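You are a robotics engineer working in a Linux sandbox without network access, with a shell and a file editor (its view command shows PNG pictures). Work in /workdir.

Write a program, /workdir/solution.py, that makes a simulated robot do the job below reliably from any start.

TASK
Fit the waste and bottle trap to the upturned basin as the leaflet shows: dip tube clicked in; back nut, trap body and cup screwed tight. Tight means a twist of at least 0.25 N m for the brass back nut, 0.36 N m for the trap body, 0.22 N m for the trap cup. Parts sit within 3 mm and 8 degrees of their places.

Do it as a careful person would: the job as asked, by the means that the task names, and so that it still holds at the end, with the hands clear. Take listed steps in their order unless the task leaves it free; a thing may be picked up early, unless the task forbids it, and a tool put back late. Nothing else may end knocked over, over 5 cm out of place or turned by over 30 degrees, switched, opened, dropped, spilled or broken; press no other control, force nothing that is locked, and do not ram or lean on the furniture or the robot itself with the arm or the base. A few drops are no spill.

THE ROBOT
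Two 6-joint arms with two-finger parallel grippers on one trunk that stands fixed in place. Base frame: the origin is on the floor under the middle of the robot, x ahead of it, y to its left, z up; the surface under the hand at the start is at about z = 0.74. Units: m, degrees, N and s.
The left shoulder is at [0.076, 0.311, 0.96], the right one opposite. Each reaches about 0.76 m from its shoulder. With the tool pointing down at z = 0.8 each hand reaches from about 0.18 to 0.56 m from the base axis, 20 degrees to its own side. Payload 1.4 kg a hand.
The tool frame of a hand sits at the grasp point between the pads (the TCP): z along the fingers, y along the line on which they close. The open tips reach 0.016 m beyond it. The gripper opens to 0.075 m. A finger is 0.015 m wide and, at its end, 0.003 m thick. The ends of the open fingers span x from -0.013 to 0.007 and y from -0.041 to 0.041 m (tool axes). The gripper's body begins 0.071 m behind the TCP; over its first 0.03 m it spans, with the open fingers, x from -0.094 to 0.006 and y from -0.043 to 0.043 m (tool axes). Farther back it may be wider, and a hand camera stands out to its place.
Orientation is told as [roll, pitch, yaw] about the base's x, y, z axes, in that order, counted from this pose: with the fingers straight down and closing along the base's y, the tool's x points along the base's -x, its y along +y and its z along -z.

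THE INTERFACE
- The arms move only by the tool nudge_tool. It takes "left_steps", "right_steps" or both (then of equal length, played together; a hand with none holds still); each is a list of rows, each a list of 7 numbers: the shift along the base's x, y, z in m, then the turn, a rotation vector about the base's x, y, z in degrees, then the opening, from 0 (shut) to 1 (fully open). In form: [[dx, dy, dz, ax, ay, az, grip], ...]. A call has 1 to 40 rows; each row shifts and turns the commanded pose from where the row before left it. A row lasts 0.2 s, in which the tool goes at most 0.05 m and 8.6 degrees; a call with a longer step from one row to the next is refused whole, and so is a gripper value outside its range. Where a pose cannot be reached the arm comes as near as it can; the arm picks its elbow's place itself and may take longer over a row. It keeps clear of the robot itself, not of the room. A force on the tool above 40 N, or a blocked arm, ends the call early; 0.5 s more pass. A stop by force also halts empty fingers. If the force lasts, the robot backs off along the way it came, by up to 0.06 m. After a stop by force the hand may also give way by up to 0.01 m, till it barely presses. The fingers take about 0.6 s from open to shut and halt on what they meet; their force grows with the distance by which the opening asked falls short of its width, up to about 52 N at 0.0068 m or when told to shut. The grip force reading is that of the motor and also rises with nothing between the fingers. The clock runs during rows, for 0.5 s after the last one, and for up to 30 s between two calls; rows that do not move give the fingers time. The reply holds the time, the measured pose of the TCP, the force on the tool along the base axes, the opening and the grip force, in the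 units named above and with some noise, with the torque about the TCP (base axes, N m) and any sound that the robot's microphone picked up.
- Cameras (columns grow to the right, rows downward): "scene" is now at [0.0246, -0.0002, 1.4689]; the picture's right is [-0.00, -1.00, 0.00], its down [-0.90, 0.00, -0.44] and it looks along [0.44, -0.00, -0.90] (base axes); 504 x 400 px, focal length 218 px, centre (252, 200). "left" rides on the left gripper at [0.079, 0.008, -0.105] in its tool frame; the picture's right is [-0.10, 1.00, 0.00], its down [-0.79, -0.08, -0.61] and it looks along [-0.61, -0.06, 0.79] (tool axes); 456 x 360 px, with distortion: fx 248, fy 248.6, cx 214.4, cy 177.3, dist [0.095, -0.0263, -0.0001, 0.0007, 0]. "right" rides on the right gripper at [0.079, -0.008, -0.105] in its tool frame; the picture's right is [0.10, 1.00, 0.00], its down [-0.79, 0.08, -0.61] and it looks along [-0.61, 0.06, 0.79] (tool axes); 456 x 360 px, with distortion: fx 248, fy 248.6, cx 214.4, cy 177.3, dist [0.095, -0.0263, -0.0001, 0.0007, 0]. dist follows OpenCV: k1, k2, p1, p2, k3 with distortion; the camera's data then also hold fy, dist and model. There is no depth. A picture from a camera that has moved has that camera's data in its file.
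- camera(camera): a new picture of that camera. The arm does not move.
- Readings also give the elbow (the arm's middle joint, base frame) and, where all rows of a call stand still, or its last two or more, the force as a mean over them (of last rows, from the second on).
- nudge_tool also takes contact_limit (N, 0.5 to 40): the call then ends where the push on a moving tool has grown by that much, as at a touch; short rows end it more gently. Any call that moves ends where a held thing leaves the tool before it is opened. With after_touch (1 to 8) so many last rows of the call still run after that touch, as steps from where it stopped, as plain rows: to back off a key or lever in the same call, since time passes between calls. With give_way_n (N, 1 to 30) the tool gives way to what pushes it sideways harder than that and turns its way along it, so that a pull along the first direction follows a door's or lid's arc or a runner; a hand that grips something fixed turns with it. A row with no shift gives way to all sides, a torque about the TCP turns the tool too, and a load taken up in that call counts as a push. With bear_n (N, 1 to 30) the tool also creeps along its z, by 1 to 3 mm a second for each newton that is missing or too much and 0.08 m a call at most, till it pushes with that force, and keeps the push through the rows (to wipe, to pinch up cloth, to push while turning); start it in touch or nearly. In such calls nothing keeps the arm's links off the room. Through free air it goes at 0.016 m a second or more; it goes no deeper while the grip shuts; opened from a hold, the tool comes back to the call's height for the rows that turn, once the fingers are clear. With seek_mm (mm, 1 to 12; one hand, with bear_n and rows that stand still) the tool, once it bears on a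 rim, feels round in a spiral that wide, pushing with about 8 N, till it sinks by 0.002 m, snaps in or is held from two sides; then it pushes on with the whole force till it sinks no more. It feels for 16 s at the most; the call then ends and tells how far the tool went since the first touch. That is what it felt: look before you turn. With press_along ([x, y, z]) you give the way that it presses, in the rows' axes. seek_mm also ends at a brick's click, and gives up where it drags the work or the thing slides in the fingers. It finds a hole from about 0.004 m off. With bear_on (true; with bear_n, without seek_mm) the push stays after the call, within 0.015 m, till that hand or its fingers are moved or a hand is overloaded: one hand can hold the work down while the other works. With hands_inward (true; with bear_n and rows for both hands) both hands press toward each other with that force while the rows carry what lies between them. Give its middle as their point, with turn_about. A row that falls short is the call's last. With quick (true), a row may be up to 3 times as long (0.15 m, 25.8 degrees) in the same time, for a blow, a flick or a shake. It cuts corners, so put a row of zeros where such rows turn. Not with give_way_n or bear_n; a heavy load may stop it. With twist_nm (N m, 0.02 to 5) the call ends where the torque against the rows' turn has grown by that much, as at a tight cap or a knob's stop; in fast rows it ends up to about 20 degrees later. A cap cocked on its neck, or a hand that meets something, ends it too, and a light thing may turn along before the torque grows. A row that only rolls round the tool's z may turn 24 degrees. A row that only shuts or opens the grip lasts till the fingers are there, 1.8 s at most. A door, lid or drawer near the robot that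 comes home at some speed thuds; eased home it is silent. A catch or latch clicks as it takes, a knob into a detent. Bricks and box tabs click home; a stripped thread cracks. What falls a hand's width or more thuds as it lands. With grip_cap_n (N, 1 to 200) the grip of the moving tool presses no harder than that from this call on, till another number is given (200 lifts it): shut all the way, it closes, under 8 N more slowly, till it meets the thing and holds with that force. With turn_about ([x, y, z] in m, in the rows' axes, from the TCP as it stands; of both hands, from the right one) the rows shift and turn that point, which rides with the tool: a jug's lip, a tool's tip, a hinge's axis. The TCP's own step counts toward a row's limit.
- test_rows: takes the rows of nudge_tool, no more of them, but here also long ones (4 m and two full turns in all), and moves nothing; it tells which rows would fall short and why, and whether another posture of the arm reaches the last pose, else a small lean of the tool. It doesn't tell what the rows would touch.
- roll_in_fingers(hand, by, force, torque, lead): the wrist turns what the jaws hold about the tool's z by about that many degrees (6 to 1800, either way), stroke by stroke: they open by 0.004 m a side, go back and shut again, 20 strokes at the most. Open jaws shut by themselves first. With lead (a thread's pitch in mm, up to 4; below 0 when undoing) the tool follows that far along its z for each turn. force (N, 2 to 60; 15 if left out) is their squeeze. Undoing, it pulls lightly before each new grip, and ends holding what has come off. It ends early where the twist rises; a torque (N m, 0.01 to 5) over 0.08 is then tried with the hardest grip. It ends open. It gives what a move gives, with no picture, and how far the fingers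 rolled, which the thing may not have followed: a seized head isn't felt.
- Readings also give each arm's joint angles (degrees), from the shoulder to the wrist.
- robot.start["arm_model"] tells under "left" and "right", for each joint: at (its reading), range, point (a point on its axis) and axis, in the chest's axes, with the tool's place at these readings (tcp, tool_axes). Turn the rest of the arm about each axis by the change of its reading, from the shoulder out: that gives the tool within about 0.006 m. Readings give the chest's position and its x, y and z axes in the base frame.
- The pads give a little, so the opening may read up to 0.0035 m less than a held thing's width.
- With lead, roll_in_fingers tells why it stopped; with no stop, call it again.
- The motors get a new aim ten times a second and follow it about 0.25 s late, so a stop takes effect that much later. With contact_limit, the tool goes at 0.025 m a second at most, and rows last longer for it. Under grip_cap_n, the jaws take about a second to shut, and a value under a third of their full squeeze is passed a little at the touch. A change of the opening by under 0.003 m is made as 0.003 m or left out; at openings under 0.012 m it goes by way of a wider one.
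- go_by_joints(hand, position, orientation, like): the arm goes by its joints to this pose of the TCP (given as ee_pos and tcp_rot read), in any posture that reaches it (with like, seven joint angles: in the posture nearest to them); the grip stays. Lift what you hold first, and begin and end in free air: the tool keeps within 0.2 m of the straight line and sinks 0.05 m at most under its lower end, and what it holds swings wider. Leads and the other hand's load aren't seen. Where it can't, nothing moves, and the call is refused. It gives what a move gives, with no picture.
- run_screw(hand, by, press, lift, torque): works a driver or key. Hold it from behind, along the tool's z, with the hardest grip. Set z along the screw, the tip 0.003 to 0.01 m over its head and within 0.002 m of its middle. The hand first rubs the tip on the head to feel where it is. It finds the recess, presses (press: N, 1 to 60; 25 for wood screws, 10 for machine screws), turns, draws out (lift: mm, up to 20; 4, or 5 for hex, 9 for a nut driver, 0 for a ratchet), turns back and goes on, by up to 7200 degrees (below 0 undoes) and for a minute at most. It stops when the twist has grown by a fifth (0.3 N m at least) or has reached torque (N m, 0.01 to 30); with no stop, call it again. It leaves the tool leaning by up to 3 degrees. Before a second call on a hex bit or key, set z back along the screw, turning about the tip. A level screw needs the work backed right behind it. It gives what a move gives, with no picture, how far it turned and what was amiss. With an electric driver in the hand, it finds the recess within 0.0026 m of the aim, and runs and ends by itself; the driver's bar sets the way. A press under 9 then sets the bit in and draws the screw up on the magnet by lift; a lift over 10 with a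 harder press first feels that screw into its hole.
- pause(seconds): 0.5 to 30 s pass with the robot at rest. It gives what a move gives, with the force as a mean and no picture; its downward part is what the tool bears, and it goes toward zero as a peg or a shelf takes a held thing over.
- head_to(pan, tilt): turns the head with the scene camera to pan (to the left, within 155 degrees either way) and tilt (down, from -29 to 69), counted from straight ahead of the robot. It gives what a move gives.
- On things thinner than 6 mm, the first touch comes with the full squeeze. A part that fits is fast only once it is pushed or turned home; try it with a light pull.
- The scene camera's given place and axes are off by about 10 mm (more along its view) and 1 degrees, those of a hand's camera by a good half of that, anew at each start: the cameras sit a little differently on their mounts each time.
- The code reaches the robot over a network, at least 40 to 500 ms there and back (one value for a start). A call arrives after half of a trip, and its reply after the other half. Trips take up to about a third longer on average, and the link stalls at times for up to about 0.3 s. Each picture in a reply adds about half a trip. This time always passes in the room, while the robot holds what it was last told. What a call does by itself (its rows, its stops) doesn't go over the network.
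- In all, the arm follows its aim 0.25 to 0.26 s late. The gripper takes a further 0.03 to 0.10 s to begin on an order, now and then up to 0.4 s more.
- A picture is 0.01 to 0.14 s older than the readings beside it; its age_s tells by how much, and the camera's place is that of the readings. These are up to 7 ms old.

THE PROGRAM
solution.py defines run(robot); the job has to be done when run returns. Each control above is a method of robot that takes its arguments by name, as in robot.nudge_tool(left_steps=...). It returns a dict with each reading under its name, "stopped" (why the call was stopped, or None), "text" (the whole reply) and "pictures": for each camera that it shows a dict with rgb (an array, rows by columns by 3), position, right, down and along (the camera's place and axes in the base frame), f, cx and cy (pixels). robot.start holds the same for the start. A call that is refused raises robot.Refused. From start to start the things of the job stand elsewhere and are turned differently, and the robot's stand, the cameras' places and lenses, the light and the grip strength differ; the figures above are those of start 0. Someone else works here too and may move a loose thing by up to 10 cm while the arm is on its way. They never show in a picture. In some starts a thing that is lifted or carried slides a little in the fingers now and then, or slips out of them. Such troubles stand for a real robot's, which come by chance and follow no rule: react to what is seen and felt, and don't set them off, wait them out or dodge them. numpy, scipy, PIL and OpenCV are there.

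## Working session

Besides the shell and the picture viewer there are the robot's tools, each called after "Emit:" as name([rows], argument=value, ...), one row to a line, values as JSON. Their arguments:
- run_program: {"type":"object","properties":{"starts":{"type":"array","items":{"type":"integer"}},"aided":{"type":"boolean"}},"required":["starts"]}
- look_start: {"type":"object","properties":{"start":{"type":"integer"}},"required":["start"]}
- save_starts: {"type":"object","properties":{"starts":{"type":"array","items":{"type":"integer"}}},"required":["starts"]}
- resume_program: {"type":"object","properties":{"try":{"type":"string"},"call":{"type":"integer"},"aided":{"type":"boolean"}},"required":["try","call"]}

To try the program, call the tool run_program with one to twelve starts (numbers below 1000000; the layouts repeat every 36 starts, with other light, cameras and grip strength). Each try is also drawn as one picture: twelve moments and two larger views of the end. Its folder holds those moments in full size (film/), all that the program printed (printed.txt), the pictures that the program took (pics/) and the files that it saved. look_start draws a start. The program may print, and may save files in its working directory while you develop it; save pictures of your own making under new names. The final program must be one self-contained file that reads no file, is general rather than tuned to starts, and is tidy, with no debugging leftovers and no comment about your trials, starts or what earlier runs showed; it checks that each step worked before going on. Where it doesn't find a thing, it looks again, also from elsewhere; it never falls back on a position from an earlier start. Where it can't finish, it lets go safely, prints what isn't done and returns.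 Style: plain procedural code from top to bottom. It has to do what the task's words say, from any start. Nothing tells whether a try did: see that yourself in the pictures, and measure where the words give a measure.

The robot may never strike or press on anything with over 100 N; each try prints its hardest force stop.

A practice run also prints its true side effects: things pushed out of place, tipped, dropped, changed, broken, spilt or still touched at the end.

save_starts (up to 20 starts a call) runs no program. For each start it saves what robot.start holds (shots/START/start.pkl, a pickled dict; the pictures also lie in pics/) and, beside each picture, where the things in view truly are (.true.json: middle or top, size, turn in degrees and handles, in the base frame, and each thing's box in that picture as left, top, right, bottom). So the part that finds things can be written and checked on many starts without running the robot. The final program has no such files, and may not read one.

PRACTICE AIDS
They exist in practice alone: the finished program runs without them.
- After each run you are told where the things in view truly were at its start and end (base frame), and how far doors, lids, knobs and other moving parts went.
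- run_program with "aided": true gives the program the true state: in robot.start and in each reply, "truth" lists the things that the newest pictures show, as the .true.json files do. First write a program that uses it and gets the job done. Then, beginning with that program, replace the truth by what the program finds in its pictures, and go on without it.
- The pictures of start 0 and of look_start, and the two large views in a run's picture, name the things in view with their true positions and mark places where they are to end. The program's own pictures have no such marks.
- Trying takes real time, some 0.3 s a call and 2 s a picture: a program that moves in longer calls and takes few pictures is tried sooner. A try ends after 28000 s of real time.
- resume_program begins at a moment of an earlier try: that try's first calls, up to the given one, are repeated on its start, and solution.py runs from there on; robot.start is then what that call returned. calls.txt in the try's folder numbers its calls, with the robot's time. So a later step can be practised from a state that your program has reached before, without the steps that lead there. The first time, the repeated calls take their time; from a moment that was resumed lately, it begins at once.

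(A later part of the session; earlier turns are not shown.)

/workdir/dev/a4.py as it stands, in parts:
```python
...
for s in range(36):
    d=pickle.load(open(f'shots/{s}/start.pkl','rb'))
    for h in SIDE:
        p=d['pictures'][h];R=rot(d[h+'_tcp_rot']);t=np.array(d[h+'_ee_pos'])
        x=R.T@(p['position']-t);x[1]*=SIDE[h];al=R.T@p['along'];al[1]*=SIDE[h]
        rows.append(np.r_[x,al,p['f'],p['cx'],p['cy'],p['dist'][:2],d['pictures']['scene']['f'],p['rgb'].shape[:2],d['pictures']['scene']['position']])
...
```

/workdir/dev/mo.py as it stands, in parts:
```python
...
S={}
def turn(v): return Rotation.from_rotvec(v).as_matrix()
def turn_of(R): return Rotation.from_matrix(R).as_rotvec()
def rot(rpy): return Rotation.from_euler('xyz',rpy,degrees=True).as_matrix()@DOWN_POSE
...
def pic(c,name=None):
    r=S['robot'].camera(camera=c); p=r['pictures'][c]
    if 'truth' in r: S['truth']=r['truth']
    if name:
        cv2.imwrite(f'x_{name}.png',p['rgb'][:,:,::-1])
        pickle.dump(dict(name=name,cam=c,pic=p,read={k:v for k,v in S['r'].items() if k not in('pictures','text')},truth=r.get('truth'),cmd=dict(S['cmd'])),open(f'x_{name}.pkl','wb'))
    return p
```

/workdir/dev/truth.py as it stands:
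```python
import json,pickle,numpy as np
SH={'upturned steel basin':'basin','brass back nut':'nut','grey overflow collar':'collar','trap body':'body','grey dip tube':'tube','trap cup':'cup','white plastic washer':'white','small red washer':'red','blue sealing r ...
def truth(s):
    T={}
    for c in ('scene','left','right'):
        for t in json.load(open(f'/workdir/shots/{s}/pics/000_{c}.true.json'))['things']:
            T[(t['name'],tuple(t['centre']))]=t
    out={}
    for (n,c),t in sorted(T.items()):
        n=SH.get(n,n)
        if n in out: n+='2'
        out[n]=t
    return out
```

View /workdir/dev/z.png

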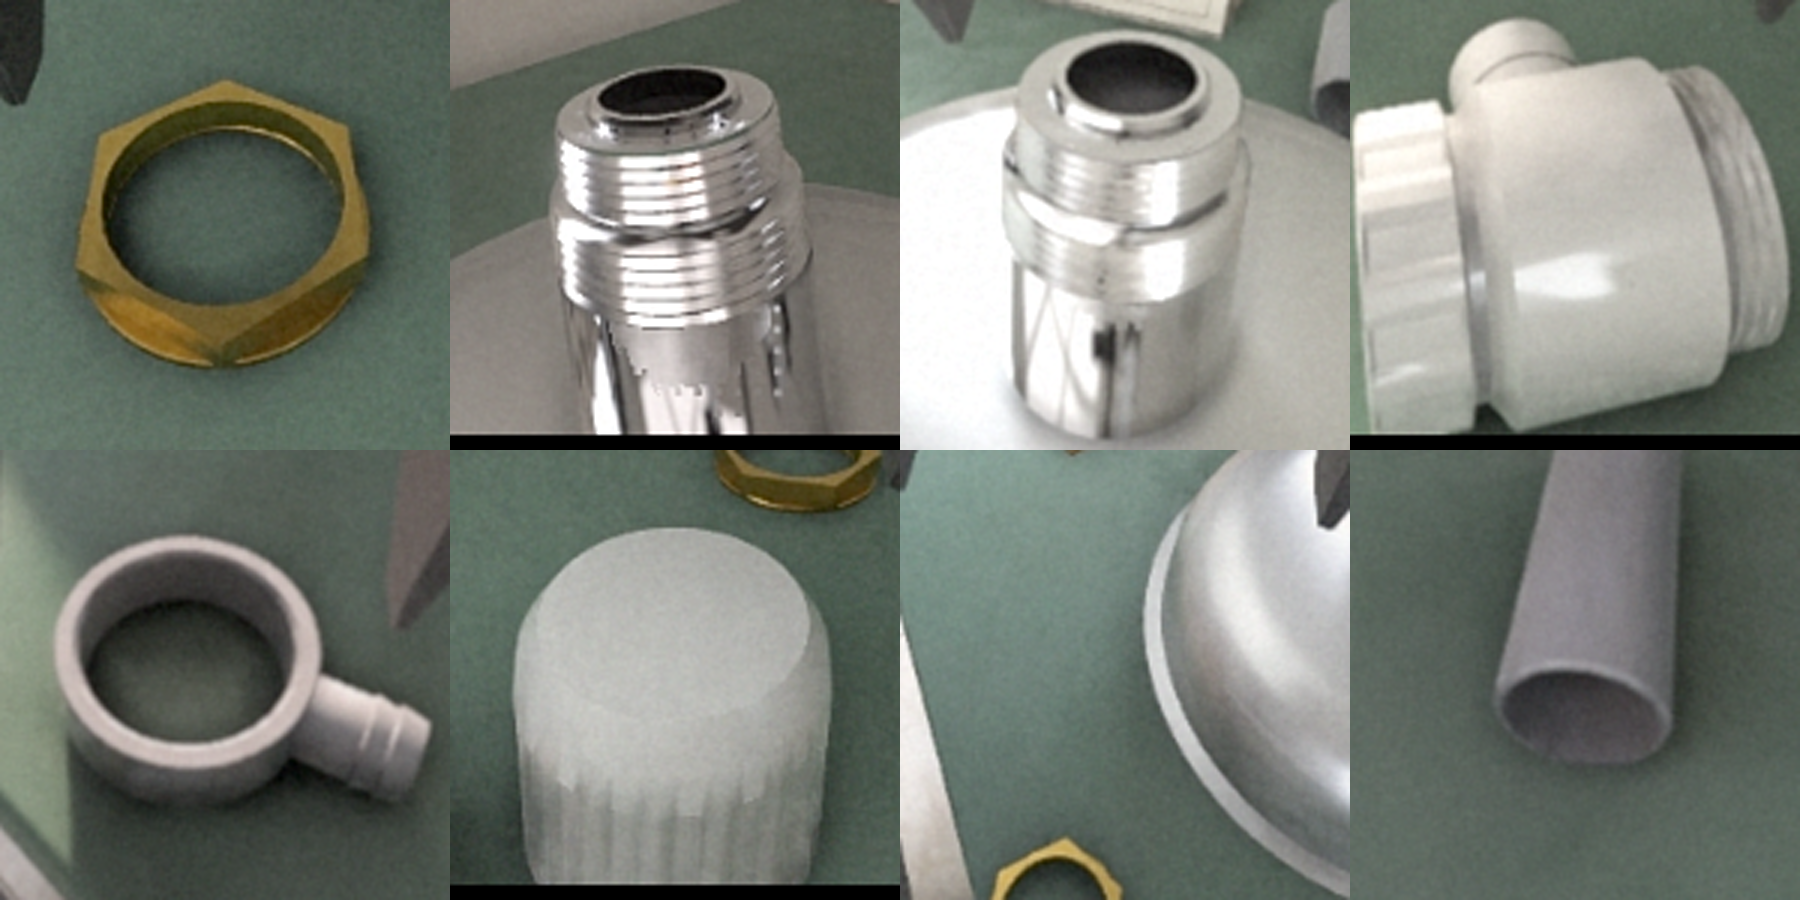

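```bash
cd /workdir
cat > dev/vi.py <<'E'
from mo import *
def unit(v): return v/np.linalg.norm(v,axis=-1,keepdims=True).clip(1e-12)
def make_view(pic):
    rgb=pic['rgb'].astype(np.float32)
    soft=cv2.GaussianBlur(np.sqrt(rgb+8)*16,(0,0),0.8)
    gx=cv2.Sobel(soft,cv2.CV_32F,1,0,scale=1/8); gy=cv2.Sobel(soft,cv2.CV_32F,0,1,scale=1/8)
    xx,yy,xy=(gx*gx).mean(2),(gy*gy).mean(2),(gx*gy).mean(2)
    tint=np.log(cv2.GaussianBlur(rgb,(0,0),1.0)+4)
    return dict(rgb=rgb,gx=gx,gy=gy,flow=np.dstack([xx-yy,2*xy])/(xx+yy+4)[...,None],
        warm=tint[...,0]-tint[...,1],cool=tint[...,2]-tint[...,1],light=tint.mean(2),
        eye=np.array(pic['position'],float),axes=Rotation.from_matrix(np.array([pic['right'],pic['down'],pic['along']])).as_matrix(),
        f=np.array([pic['f'],pic.get('fy',pic['f'])]),c=np.array([pic['cx'],pic['cy']]),k=np.array(pic.get('dist',[0,0]))[:2],
        free=np.pad(np.ones((rgb.shape[0]-6,rgb.shape[1]-6),np.float32),3))
def project(view,X):
    v=(X-view['eye'])@view['axes'].T
    u=v[...,:2]/v[...,2:].clip(0.005); r2=(u*u).sum(-1,keepdims=True).clip(0,2.5)
    return u*(1+view['k'][0]*r2+view['k'][1]*r2*r2)*view['f']+view['c']
def ray(view,px):
    d=(np.asarray(px,float)-view['c'])/view['f']; u=d
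    for _ in range(6):
        r2=(u*u).sum(-1,keepdims=True); u=d/(1+view['k'][0]*r2+view['k'][1]*r2*r2)
    return np.concatenate([u,np.ones_like(u[...,:1])],-1)@view['axes']
def on_level(view,px,z):
    d=ray(view,px); return view['eye']+d*(z-view['eye'][2])/d[...,2:]
def sample(img,px,how=cv2.INTER_LINEAR):
    flat=px.reshape(-1,2).astype(np.float32); n=len(flat)
    grid=np.pad(flat,((0,-n%1024+1024*(n==0)),(0,0))).reshape(-1,1024,2)
    out=cv2.remap(img,grid,None,how)
    return out.reshape((-1,)+img.shape[2:])[:n].reshape(px.shape[:-1]+img.shape[2:])
def solid(profile,origin=(0,0,0),axes=np.eye(3),hexagon=False,smooth=()):
    """profile: (radius, height) corners in mm, anticlockwise"""
    P=np.array(profile,float); z0=P[:,1].min()-2
    cut=np.zeros((int((P[:,1].max()-z0+2)*4),int(P[:,0].max()*4)+8),np.uint8)
    cv2.fillPoly(cut,[np.round((P-[0,z0])*64).astype(np.int32)],1,shift=4)
    cut=cv2.erode(cut,np.ones((3,3),np.uint8))
    return dict(P=P/1000,cut=cut,z0=z0/1000,origin=np.array(origin)/1000,axes=np.array(axes,float),hexagon=hexagon,smooth=smooth)
def hex_stretch(s,angle,r):
    if not s['hexagon']: return np.ones_like(angle)
    return np.where(r>0.0245,1/np.cos((angle+np.pi/6)%(np.pi/3)-np.pi/6),1)
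def inside(shape,c,A,X):
    hit=np.zeros(X.shape[:-1],bool)
    for s in shape:
        L=((X-c)@A-s['origin'])@s['axes']; r=np.hypot(L[...,0],L[...,1])
        if s['hexagon']: r=np.maximum(r/hex_stretch(s,np.arctan2(L[...,1],L[...,0]),r),np.minimum(r,0.0245))
        i=np.round((L[...,2]-s['z0'])*4000).astype(int).clip(0,s['cut'].shape[0]-1); j=np.round(r*4000).astype(int).clip(0,s['cut'].shape[1]-1)
        hit|=s['cut'][i,j]>0
    return hit
def outline(shape,c,A,eye,others=(),gap=0.003):
    """visible edge points: place, tangent, outward direction (zero on creases), label"""
    X=[];T=[];O=[];I=[]
    for k,s in enumerate(shape):
        B=A@s['axes']; o=c+A@s['origin']; e=(eye-o)@B; P=s['P']
        side=np.roll(P,-1,0)-P; face=unit(np.c_[side[:,1],-side[:,0]])
        for i,(r,z) in enumerate(P):
            parts=[]
            if r>0 and i not in s['smooth']:
                a=(np.arange(int(2*np.pi*r/gap))+0.5)*2*np.pi/int(2*np.pi*r/gap)
                g=hex_stretch(s,a,r); x=np.c_[r*g*np.cos(a),r*g*np.sin(a),a*0+z]
                if s['hexagon'] and r>0.0245: a=np.round(a/(np.pi/3))*np.pi/3
                n0,n1=[np.c_[f[0]*np.cos(a),f[0]*np.sin(a),a*0+f[1]] for f in (face[i-1],face[i])]
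                f0,f1=((n0*(e-x)).sum(1)>0),((n1*(e-x)).sum(1)>0)
                convex=face[i-1,0]*face[i,1]-face[i-1,1]*face[i,0]>0
                keep=(f0|f1) if convex else (f0&f1)
                parts.append((x[keep],np.c_[-np.sin(a),np.cos(a),a*0][keep],((n0+n1)*(f0^f1)[:,None])[keep],a[keep]*0))
            if face[i,0]>0.05 and not s['hexagon']:
                cos=(face[i,0]*r+face[i,1]*(z-e[2]))/(face[i,0]*np.hypot(e[0],e[1])+1e-9)
                n=int(np.linalg.norm(side[i])/gap+0.5)
                if abs(cos)<1 and n:
                    u=(np.arange(n)+0.5)/n; rz=P[i]+u[:,None]*side[i]
                    for a in np.arctan2(e[1],e[0])+np.arccos(cos)*np.array([-1,1]):
                        m=np.array([[np.cos(a),np.sin(a),0],[0,0,1]])
                        parts.append((rz@m,np.tile(unit(side[i])@m,(n,1)),np.tile(face[i]@m,(n,1)),u))
            for x,t,n,u in parts:
                X.append(x@B.T+o);T.append(t@B.T);O.append(n@B.T);I.append(np.c_[u*0+k,u*0+i,u])
    X,T,O,I=map(np.concatenate,(X,T,O,I))
    way=X[:,None]+unit(eye-X)[:,None]*np.r_[np.arange(0.0005,0.02,0.001),np.arange(0.02,0.09,0.002)][:,None]
    hidden=inside(shape,c,A,way).any(1)
    for sh,c2,A2 in others: hidden|=inside(sh,c2,A2,way).any(1)
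    return X[~hidden],T[~hidden],O[~hidden],I[~hidden]
def flatten(view,X,T,O):
    px=project(view,X); t=unit(project(view,X+T*1e-4)-px); n=np.stack([t[...,1],-t[...,0]],-1)
    s=((project(view,X+O*1e-4)-px)*n).sum(-1)
    return px,n*np.where(s<0,-1,1)[...,None]
def find_edges(view,px,n,reach):
    steps=np.arange(-reach-0.5,reach+0.51,0.5); pts=px[:,None]+steps[:,None]*n[:,None]
    gx,gy=sample(view['gx'],pts,cv2.INTER_CUBIC),sample(view['gy'],pts,cv2.INTER_CUBIC)
    nx,ny=n[:,0,None,None],n[:,1,None,None]
    along=np.sqrt(((gx*nx+gy*ny)**2).mean(2)); across=np.sqrt(((gy*nx-gx*ny)**2).mean(2))
    mid=along[:,1:-1]; peak=(mid>=along[:,:-2])&(mid>along[:,2:])
    power=(mid-1.2*across[:,1:-1]).clip(0)*peak
    best=(np.sqrt(power)*np.exp(-0.5*(steps[1:-1]/reach)**2)).argmax(1); k=np.arange(len(px))
    a,b,c=along[k,best],along[k,best+1],along[k,best+2]
    p=power[k,best]
    return steps[best+1]+0.25*((a-c)/(a-2*b+c-1e-6)).clip(-1,1),p*p/(p*p+4)*(sample(view['free'],px)>0.99)
def slopes(view,X,n,c):
    px=project(view,X); G=np.stack([((project(view,X+d*1e-5)-px)*n).sum(1)*1e5 for d in np.eye(3)],1)
    return np.c_[G,np.cross(X-c,G)]
def refine(view,shape,c,A,loose,others=(),reaches=(4,3,2,1.5,1.5),prior=None):
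    """Fit the outline to the picture's edges. loose: expected error of place (m) and turn (degrees)."""
    c0,A0=prior or (c,A); W=np.diag(1/np.r_[np.broadcast_to(loose[0],3),np.radians(np.broadcast_to(loose[1],3))]**2)
    for reach in reaches:
        X,T,O,I=outline(shape,c,A,view['eye'],others); px,n=flatten(view,X,T,O)
        off,sure=find_edges(view,px,n,reach); J=slopes(view,X,n,c)
        sure=sure*np.where(O.any(1),1,0.6); away=np.r_[c-c0,turn_of(A@A0.T)]; d=np.zeros(6)
        for _ in range(6):
            w=sure/(1+((off-J@d)/(0.3*reach))**2)**2
            H=J.T@(J*w[:,None])+W; d=np.linalg.solve(H,J.T@(w*off)-W@away)
        c=c+d[:3];A=turn(d[3:])@A
    seen=sample(view['free'],px)>0.99
    full=np.where(O.any(1),1,0.6)*seen
    return dict(c=c,A=A,fit=(sure*(abs(off-J@d)<0.8)).sum()/(full.sum()+3),seen=seen.mean() if len(seen) else 0,cov=np.linalg.inv(H),dbg=(X,px,n,off-J@d,w,I,J))
def edge_score(view,px,n):
    f=sample(view['flow'],px); return f[...,0]*(n[...,0]**2-n[...,1]**2)+f[...,1]*2*n[...,0]*n[...,1]
E
cat > dev/shapes.py <<'E'
from vi import *
ALONG_X=[[0,0,1],[0,1,0],[-1,0,0]]
def ring(r0,r1,h): return [(r0,0),(r1,0),(r1,h),(r0,h)]
PROF=dict(
 rubber=[dict(profile=ring(23.5,29.5,6))],
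 white=[dict(profile=ring(23.5,29.5,3))],
 red=[dict(profile=ring(14.5,20,3))],
 blue=[dict(profile=[(26,1.2),(27.2,0),(28.8,0),(30,1.2),(30,2.8),(28.8,4),(27.2,4),(26,2.8)])],
 collar=[dict(profile=ring(23.5,29,20)),dict(profile=[(7,28),(9,28),(9,52),(7,52)],origin=(0,0,10),axes=ALONG_X)],
 nut=[dict(profile=ring(23.2,29.5,2)),dict(profile=[(23.2,1),(26.5,1),(26.5,11),(23.2,11)],hexagon=True)],
 tube=[dict(profile=ring(14,16,80))],
 cup=[dict(profile=[(26,0),(30,0),(30,38),(25,48),(0,48),(0,45),(26,45)])],
 body=[dict(profile=[(21.5,0),(26,0),(26,14),(24,14),(24,17),(29.5,21),(29.5,58),(25,58),(25,71),(21.5,71)]),dict(profile=[(14,26),(17,26),(17,58.5),(14,58.5)],origin=(0,0,40),axes=ALONG_X)],
 waste=[dict(profile=[(11.5,-62),(21,-62),(21,-33),(22.3,-33),(22.3,-19),(20.5,-16),(20.5,-3),(13.2,-3),(13.2,0),(11.5,0)])],
 basin=[dict(profile=[(0,-132),(132,-132),(132,-130),(124,-130),(120,-112),(110,-90),(95,-76),(70,-67),(40,-63),(0,-62)],smooth=(4,5,6,7,8))],
)
def build(n): return [solid(**k) for k in PROF[n]]
E
cat > dev/dv.py <<'E'
from vi import *
from truth import SH
import glob
def load(f):
    d=pickle.load(open(f,'rb')); d['view']=make_view(d['pic']); d['f']=f; return d
def load5():
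    L=pickle.load(open('/workdir/runs/005_start0/log.pkl','rb'))
    for d in L: d['view']=make_view(d['pic']); d['f']='005'+d['name']
    return L
def things(d,name): return [t for t in d['truth'] if SH.get(t['name'])==name]
def draw(view,items,box=None,sc=3,text=''):
    im=cv2.resize(view['rgb'][:,:,::-1].astype(np.uint8),None,fx=sc,fy=sc,interpolation=cv2.INTER_CUBIC)
    im=(255*(im/255.)**0.8).astype(np.uint8)
    for px,w in items:
        for p,k in zip(px,w*np.ones(len(px))):
            if abs(p).max()<2000: cv2.circle(im,tuple(np.round(((p+0.5)*sc-0.5)*8).astype(int)),8 if sc>1.6 else 5,(0,255,0) if k>0.25 else (0,0,255),-1,cv2.LINE_AA,3)
    if box is not None:
        (x,y),hw=box; x=int(np.clip(x,0,455)*sc);y=int(np.clip(y,0,359)*sc);hw=int(hw*sc)
        im=cv2.copyMakeBorder(im,hw,hw,hw,hw,0)[y:y+2*hw,x:x+2*hw]
    im=im[::-1,::-1].copy(); cv2.putText(im,text,(3,14),0,0.45,(0,255,255),1)
    return im
def sheet(ims,cols,out='/workdir/dev/z.png'):
    ims=list(ims)
    while len(ims)%cols: ims.append(ims[0]*0)
    cv2.imwrite(out,np.vstack([np.hstack(ims[i:i+cols]) for i in range(0,len(ims),cols)]))
E
cat > dev/a5.py <<'E'
import sys; sys.path.insert(0,'dev')
from dv import *
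from scipy.optimize import least_squares
# tool-frame views of the open fingers
def toolview(pic,r,h):
    v=make_view(pic);R=rot(r[h+'_tcp_rot']);t=np.array(r[h+'_ee_pos'])
    v['eye']=R.T@(v['eye']-t);v['axes']=v['axes']@R;return v
d=load('runs/009_start5/x_left_waste3.pkl');v=toolview(d['pic'],d['read'],'left')
f=lambda L:np.array(L)/2+[0,130]-0.25
Lp=f([(292,33),(302,45),(308,75),(308,130),(305,330),(250,125),(192,228),(167,275)])
Rp=f([(568,7),(560,20),(559,50),(572,130),(594,250),(595,65),(650,165),(675,200),(708,245)])
def back(v,px,y):
    r=ray(v,px);return v['eye']+r*((y-v['eye'][1])/r[:,1:2])
def res(e):
    w=dict(v);w['eye']=v['eye']+e
    return np.r_[project(w,np.array([[0.002,-0.0385,0.016],[0.002,0.0385,0.016]])).ravel()-np.r_[Lp[0],Rp[0]]]
o=least_squares(res,np.zeros(3));print(o.x,o.fun);v['eye']=v['eye']+o.x
print(back(v,Lp,-0.0375)*1e3,back(v,Rp,0.0375)*1e3,sep='\n')
for s in (0,5,9,2):
  for n in ('left_waste1','left_white','right_tube','right_waste1'):
    try:d=load(f'runs/009_start{s}/x_{n}.pkl')
    except: continue
    v=toolview(d['pic'],d['read'],d['cam']);print(s,n,v['eye']*1e3,v['axes'][2])
E
python3 dev/a5.py
```

```text
[-0.0084 -0.0006 -0.0038] [-0.0296 -0.3622  0.0336  0.349 ]
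[[  3.3381 -37.5     13.2188]
 [ -3.5426 -37.5     17.9299]
 [-12.4469 -37.5     15.2795]
 [-22.6774 -37.5      2.0724]
 [-54.2016 -37.5    -39.9146]
 [  4.3424 -37.5    -26.1549]
 [  7.4119 -37.5    -54.6212]
 [  7.9904 -37.5    -63.2556]]
[[  4.3535  37.5     12.1875]
 [ -3.857   37.5     19.8256]
 [-13.0698  37.5     18.3277]
 [-25.7364  37.5     -2.8273]
 [-40.6876  37.5    -30.6872]
 [  4.6044  37.5    -15.0288]
 [  7.3182  37.5    -47.843 ]
 [  9.5017  37.5    -56.9425]
 [ 11.8552  37.5    -66.2031]]
0 left_waste1 [  78.9158    8.977  -105.0263] [-0.6097 -0.0618  0.7902]
0 left_white [  78.1053    8.7979 -104.8699] [-0.6112 -0.0585  0.7893]
0 right_tube [  79.624    -6.9225 -103.9045] [-0.6091  0.06    0.7908]
0 right_waste1 [  79.6328   -6.6016 -104.1254] [-0.6095  0.0592  0.7906]
5 left_waste1 [  79.9172    9.3138 -103.4487] [-0.6101 -0.0647  0.7897]
5 left_white [  78.9446    7.5453 -102.8896] [-0.6144 -0.0593  0.7867]
5 right_tube [  79.2987   -7.5589 -103.4955] [-0.6141  0.0613  0.7868]
5 right_waste1 [  80.2212   -6.9984 -104.1021] [-0.6105  0.0551  0.7901]
9 left_waste1 [  79.5053    9.2091 -104.8742] [-0.6149 -0.0632  0.7861]
9 left_white [  77.3642    8.2781 -104.6435] [-0.6134 -0.061   0.7874]
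9 right_tube [  79.4307   -8.6556 -104.1314] [-0.6118  0.0593  0.7888]
9 right_waste1 [  80.2648   -7.4854 -104.5815] [-0.6116  0.0563  0.7891]
2 left_waste1 [  77.4991    8.5272 -104.6156] [-0.6108 -0.0616  0.7894]
2 left_white [  78.4131    6.4059 -104.7202] [-0.6118 -0.0601  0.7887]
2 right_tube [  79.7491   -6.9702 -104.3002] [-0.61    0.0605  0.7901]
2 right_waste1 [  80.0853   -6.2436 -103.7699] [-0.6115  0.0568  0.7892]
```

```bash
cd /workdir; cat > dev/a6.py <<'E'
import sys; sys.path.insert(0,'dev')
from dv import *
def toolview(pic,h):
    v=make_view(pic); s=SIDE[h]
    v['eye']=np.array([0.079,0.008*s,-0.105]); v['axes']=Rotation.from_matrix([[-0.10*s,0.995,0],[-0.787,-0.079*s,-0.612],[-0.609,-0.061*s,0.791]]).as_matrix(); return v
d=load('runs/009_start5/x_left_waste3.pkl');v=toolview(d['pic'],'left');v['eye']=v['eye']+[-0.0075,0.0007,-0.0025]
f=lambda L:np.array(L)/2+[0,130]-0.25
r=ray(v,f([(580,22),(600,55),(680,108),(775,165),(835,240)])); xs=np.array([3.5,3.5,5.5,8,10])/1e3
Q=v['eye']+r*((xs-v['eye'][0])/r[:,0])[:,None]; Q[:,1]-=0.0375
M=np.vstack([np.array([(-40.7,0,-30.7),(-22.7,0,2),(-12.7,0,15),(-3.7,0,17.5),(3,0.5,14)])/1e3,Q[1:]]); print(M*1e3)
V=[]
for s in range(36):
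    d=pickle.load(open(f'shots/{s}/start.pkl','rb'))
    for h in SIDE: V.append((toolview(d['pictures'][h],h),0.075,h,s))
def pts(M,w):
    X=[];T=[];B=[]
    for sg in(1,-1):
        P=(M+[0,w/2,0])*[1,sg,1]
        for i in range(len(M)-1):
            n=max(2,int(np.linalg.norm(P[i+1]-P[i])/0.002))
            for u in (np.arange(n)+.5)/n:
                X.append(P[i]*(1-u)+P[i+1]*u);T.append(unit(P[i+1]-P[i]));B.append((i,u,sg))
    return np.array(X),np.array(T),np.array(B)
g=np.arange(-13,13.1,1)/1e3; G=np.stack(np.meshgrid(g,g,g),-1).reshape(-1,3)
E=[]
X,T,B=pts(M,0.075)
for v,w,h,s in V:
    px,n=flatten(v,X,T,T*0); sc=edge_score(v,project(v,X[::2]+G[:,None]),n[::2]).mean(1); E.append((G[sc.argmax()],np.eye(3),sc.max()))
print(np.round([e[2] for e in E],2))
for it in range(12):
    N=len(V);H=np.zeros((27+6*N,)*2);b=np.zeros(27+6*N);res=[]
    X,T,B=pts(M,0.075)
    for k,(v,w,h,s) in enumerate(V):
        c,A,_=E[k];Y=X@A.T+c;px,n=flatten(v,Y,T@A.T,T*0);off,sure=find_edges(v,px,n,3 if it<5 else 2);J=slopes(v,Y,n,c)
        wt=sure/(1+(off/(1.5 if it<5 else .6))**2)**2;F=np.zeros((len(X),27+6*N));F[:,27+6*k:33+6*k]=J
        for j,(i,u,sg) in enumerate(B):
            i=int(i);gq=J[j,:3]*[1,sg,1];F[j,3*i:3*i+3]+=gq*(1-u);F[j,3*i+3:3*i+6]+=gq*u
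        H+=F.T@(F*wt[:,None])*4;b+=F.T@(wt*off)*4;res.append((wt*off**2).sum()/wt.sum())
        Wp=1/np.r_[[0.004]*3,[0.01]*3]**2;H[27+6*k:33+6*k,27+6*k:33+6*k]+=np.diag(Wp);b[27+6*k:33+6*k]-=Wp*np.r_[c,turn_of(A)]
    D=np.ones((9,3))*1/0.0002**2;D[:4,1]=1e14;H[:27,:27]+=np.diag(D.ravel())
    d=np.linalg.solve(H,b);M=M+d[:27].reshape(9,3)
    E=[(E[k][0]+d[27+6*k:30+6*k],turn(d[30+6*k:33+6*k])@E[k][1],0) for k in range(N)]
print(np.round(M*1e3,1),np.sqrt(np.median(res)),np.sqrt(np.max(res)))
Z=np.array([np.r_[e[0]*1e3,np.degrees(turn_of(e[1]))] for e in E]);print(Z.mean(0),Z.std(0),abs(Z).max(0),Z[:2],Z[10:12],sep='\n')
X,T,B=pts(M,0.075)
sheet([draw(V[k][0],[(project(V[k][0],X@E[k][1].T+E[k][0]),1)],((228,235),150),1.5) for k in (0,1,10,33)],4)
E
python3 dev/a6.py
```

```text
[[-40.7      0.     -30.7   ]
 [-22.7      0.       2.    ]
 [-12.7      0.      15.    ]
 [ -3.7      0.      17.5   ]
 [  3.       0.5     14.    ]
 [  3.5      4.4706  -9.0776]
 [  5.5     12.9542 -32.0595]
 [  8.      19.5561 -50.0385]
 [ 10.      18.1385 -65.2461]]
[0.63 0.53 0.62 0.6  0.55 0.59 0.33 0.66 0.61 0.54 0.67 0.44 0.62 0.59 0.55 0.66 0.63 0.57 0.72 0.73 0.68 0.62 0.65 0.55 0.65 0.7  0.62 0.53 0.63 0.63 0.64 0.68 0.71
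 0.77 0.62 0.56 0.6  0.63 0.7  0.55 0.7  0.61 0.65 0.63 0.63 0.55 0.74 0.65 0.73 0.52 0.59 0.72 0.67 0.53 0.7  0.57 0.65 0.69 0.63 0.61 0.64 0.68 0.69 0.53 0.67 0.61
 0.62 0.69 0.77 0.64 0.51 0.6 ]
[[-41.1   0.  -30. ]
 [-21.4  -0.    0.6]
 [ -8.4  -0.   15.4]
 [ -4.9   0.   16.2]
 [  3.5   1.5  19.9]
 [  4.9   6.3 -13.5]
 [  6.2  12.6 -32.3]
 [  7.8  19.5 -53.4]
 [ 12.   16.7 -63.9]] 0.17143714629644174 0.36303820551453797
[ 3.4328  0.1833 -0.5813  0.0038 -0.0389 -0.003 ]
[5.4879 3.1095 5.4883 0.3497 0.4585 0.3766]
[13.0612  6.8383 15.8691  0.8695  1.3027  1.1216]
[[-6.7901  4.1393  6.5716 -0.1637 -0.4905  0.1356]
 [11.978   2.2359  0.1969 -0.3623  0.8406 -0.0446]]
[[ 6.633   0.1721  4.5776  0.3161  0.0603 -0.6484]
 [13.0265  5.0262 -4.3972 -0.7671  0.5716  0.1554]]
```

View /workdir/dev/z.png

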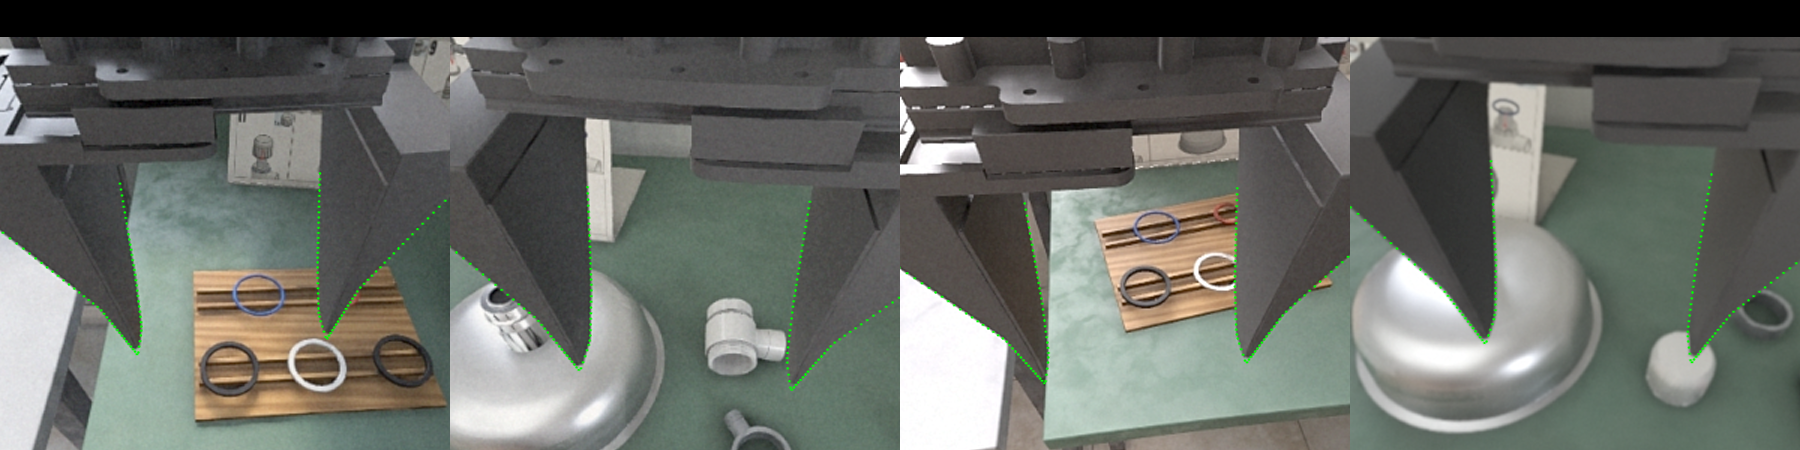

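```bash
cd /workdir; cat >> dev/vi.py <<'E'
FINGER=np.array([(-38.6,0,-30.6),(-18.9,0,0),(-5.9,0,14.8),(-2.4,0,15.6),(6,1.5,19.3),(7.4,6.3,-14.1),(8.7,12.6,-32.9),(10.3,19.5,-54),(14.5,16.7,-64.5)])/1000
def nominal_mount(h):
    s=SIDE[h]
    return np.array([0.079,0.008*s,-0.105]),Rotation.from_matrix([[-0.1*s,0.995,0],[-0.787,-0.079*s,-0.612],[-0.609,-0.061*s,0.791]]).as_matrix()
def finger_edges(width):
    X=[];T=[]
    for s in (1,-1):
        P=(FINGER+[0,width/2,0])*[1,s,1]
        for a,b in zip(P,P[1:]):
            n=max(2,int(np.linalg.norm(b-a)/0.002))
            X.append(a+(b-a)*(np.arange(n)[:,None]+0.5)/n); T.append(np.tile(unit(b-a),(n,1)))
    return np.concatenate(X),np.concatenate(T)
def calibrate(h,pics,width=0.075):
    eye,axes=nominal_mount(h); views=[dict(make_view(p),eye=eye,axes=axes) for p in pics]
    X,T=finger_edges(width); g=np.arange(-18,18.1,1.2)/1000; G=np.stack(np.meshgrid(g,g,g),-1).reshape(-1,3)
    px=project(views[0],X[::3]+G[:,None]); n=flatten(views[0],X,T,T*0)[1][::3]
    both=dict(flow=cv2.GaussianBlur(sum(v['flow'] for v in views),(0,0),0.8))
    c=G[edge_score(both,px,n).mean(1).argmax()]; A=np.eye(3); W=np.diag(1/np.r_[[0.006]*3,[0.008]*3]**2)
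    for reach in (3,3,2,2,1.5,1.5):
        Y=X@A.T+c; px,n=flatten(views[0],Y,T@A.T,T*0); J=np.tile(slopes(views[0],Y,n,c),(len(views),1))
        off,sure=map(np.concatenate,zip(*[find_edges(v,px,n,reach) for v in views]))
        w=sure/(1+(off/(0.4*reach))**2)**2*3/len(views)
        d=np.linalg.solve(J.T@(J*w[:,None])+W,J.T@(w*off)-W@np.r_[c,turn_of(A)]); c=c+d[:3];A=turn(d[3:])@A
    return (eye-c)@A,axes@A,(sure*(abs(off)<0.8)).mean()
def mount_view(view,mount,p,R,width):
    view=dict(view,eye=p+R@mount[0],axes=mount[1]@R.T); free=view['free'].copy()
    for s in (1,-1):
        P=(np.vstack([FINGER,[(-0.06,0,-0.055),(0.014,0.02,-0.07),(-0.02,0.03,-0.07)]])+[0,width/2,0])*[1,s,1]
        cv2.fillPoly(free,[np.round(project(view,np.roll(P[[0,1,2,3,4,5,6,7,8,10,11,9]],0,0)@R.T+p)).astype(np.int32)],0)
    cv2.fillPoly(free,[np.round(project(view,np.array([(0.008,-0.09,-0.066),(0.008,0,-0.066),(0.008,0.09,-0.066),(0.008,0.09,-0.12),(0.008,0,-0.16),(0.008,-0.09,-0.12)])@R.T+p)).astype(np.int32)],0)
    view['free']=cv2.erode(free,np.ones((5,5),np.uint8))
    return view
def slope_map(img,scale):
    img=cv2.GaussianBlur(img,(0,0),1.2)
    g=np.dstack([cv2.Sobel(img,cv2.CV_32F,1,0,scale=1/8),cv2.Sobel(img,cv2.CV_32F,0,1,scale=1/8)])
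    return g/np.sqrt((g*g).sum(2,keepdims=True)+scale**2)
def search(view,shape,c,turns,span,depths=(0.9,0.95,1,1.05,1.1),cue=None,others=(),keep=4):
    """Slide the outline over the picture; returns the best poses as (score, c, A)."""
    maps=np.dstack([cv2.GaussianBlur(view['flow'],(0,0),1.0)*1.4,slope_map(cue,0.02) if cue is not None else view['flow']*0])*view['free'][...,None]
    maps=np.dstack([maps,view['free']])
    m=int(span*view['f'][0]/np.linalg.norm(c-view['eye']))+1; pad=m+200
    maps=np.pad(maps,((pad,pad),(pad,pad),(0,0))); found=[]
    for A in turns:
        X,T,O,I=outline(shape,c,A,view['eye'],others); k=max(1,len(X)//130); X,T,O=X[::k],T[::k],O[::k]
        edge=O.any(1)
        for depth in depths:
            c1=view['eye']+(c-view['eye'])*depth
            px,n=flatten(view,X+c1-c,T,O); w=np.where(edge,1,0.5)
            weights=np.c_[(n[:,0]**2-n[:,1]**2)*w,2*n[:,0]*n[:,1]*w,-n*edge[:,None],0.15*w].astype(np.float32)
            score=np.zeros((2*m+1,2*m+1),np.float32)
            for (x,y),v in zip(np.round(px).astype(int)+pad,weights):
                if m<=x<maps.shape[1]-m and m<=y<maps.shape[0]-m: score+=maps[y-m:y+m+1,x-m:x+m+1]@(v*[1,1,1,1,-1]).astype(np.float32)
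            y,x=np.unravel_index(score.argmax(),score.shape)
            d=unit(ray(view,project(view,c1)+[x-m,y-m])); d0=unit(c1-view['eye'])
            found.append((score.max()/w.sum()+0.15,view['eye']+d*np.linalg.norm(c1-view['eye']),turn(np.cross(d0,d)*0.5)@A))
    found.sort(key=lambda f:-f[0]); best=[]
    for f in found:
        if len(best)<keep and all(np.linalg.norm(project(view,f[1])-project(view,b[1]))>4 or np.linalg.norm(turn_of(f[2]@b[2].T))>0.3 for b in best): best.append(f)
    return best
E
cat >> dev/dv.py <<'E'
import os
_M={}
def mounts(s):
    f=f'/workdir/dev/mount{s}.pkl'
    if s not in _M:
        if not os.path.exists(f):
            d=pickle.load(open(f'/workdir/shots/{s}/start.pkl','rb')); pickle.dump({h:calibrate(h,[d['pictures'][h]]) for h in SIDE},open(f,'wb'))
        _M[s]=pickle.load(open(f,'rb'))
    return _M[s]
def prep(d,s):
    h=d['cam'];r=d['read'];d['p']=np.array(r[h+'_ee_pos']);d['R']=rot(r[h+'_tcp_rot']);d['s']=s
    d['view']=mount_view(d['view'],mounts(s)[h],d['p'],d['R'],r[h+'_grip_width']);return d
def dataset(pat='009_start*/x_*'):
    out=[]
    for f in sorted(glob.glob(f'/workdir/runs/{pat}.pkl')):
        d=load(f)
        if d['cam']!='scene': out.append(prep(d,int(f.split('start')[1].split('/')[0])))
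    return out
def Rz(a): return turn(UP*np.radians(a))
HT=dict(rubber=6,white=3,red=3,blue=4,collar=20,nut=11,cup=48)
def guess(t,name):
    c=np.array(t['centre'])
    if name in('waste','basin'): return c+[0,0,0.066],[np.eye(3)]
    if name=='collar': return c-[0,0,.01]-Rz(t['yaw'])[:,0]*0.0115,[Rz(t['yaw'])]
    if name=='nut': return c-[0,0,.005],[Rz(t['yaw']+a) for a in(0,30)]
    if name in HT: return c-[0,0,HT[name]/2000],[np.eye(3)]
E
cat > dev/a7.py <<'E'
import sys; sys.path.insert(0,'dev')
from dv import *; from shapes import *; import time
D=dataset()+[prep(d,0) for d in load5() if 'leaf' not in d['name']]
print([ (s,h,np.round(mounts(s)[h][0]*1e3,1),round(mounts(s)[h][2],2)) for s in(0,2,5,9) for h in SIDE])
ims=[];out=[]
for d in D:
    v=d['view']
    for name in sys.argv[1:]:
        for t in things(d,'basin' if name=='waste' else name):
            c,As=guess(t,name);px=project(v,c);dist=np.linalg.norm(c-v['eye'])
            if not(35<px[0]<420 and 25<px[1]<230 and dist<0.23 and (c-v['eye'])@v['axes'][2]>0): continue
            sh=build(name);cue={'rubber':-v['warm'],'white':-v['warm'],'blue':-v['warm'],'waste':None}.get(name,v['warm'])
            t0=time.time();F=[dict(refine(v,sh,c1,A1,(0.02,6)),score=s) for s,c1,A1 in search(v,sh,c,As,0.025,cue=cue)]
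            f=max(F,key=lambda f:f['fit']+f['score']*.5)
            X,px,n,res,w,I,J=f['dbg'];ims.append(draw(v,[(px,w)],(px.mean(0),70),1.6,'%d %d %s %.2f %.2f'%(len(ims),d['s'],name,f['fit'],f['score'])))
            out.append((name,d,f,c))
sheet(ims[:40],8);pickle.dump([(n,d['f'],d['name'],d['s'],f['c'],f['A'],f['fit'],c) for n,d,f,c in out],open('dev/fits_%s.pkl'%sys.argv[1],'wb'));print(len(ims),time.time()-t0)
E
python3 dev/a7.py waste
```

```text
[(0, 'left', array([  87.4,    3.7, -112.9]), np.float64(0.74)), (0, 'right', array([  70.9,   -9.8, -105. ]), np.float64(0.76)), (2, 'left', array([  76.9,    6.5, -104.3]), np.float64(0.77)), (2, 'right', array([  71.9,   -6.8, -100.9]), np.float64(0.78)), (5, 'left', array([  74.8,    7.8, -110.3]), np.float64(0.81)), (5, 'right', array([ 67.6, -10.9, -96.1]), np.float64(0.8)), (9, 'left', array([  80.9,   11.2, -108.3]), np.float64(0.87)), (9, 'right', array([  77.7,   -4.4, -102.7]), np.float64(0.81))]
32 0.12245583534240723
```

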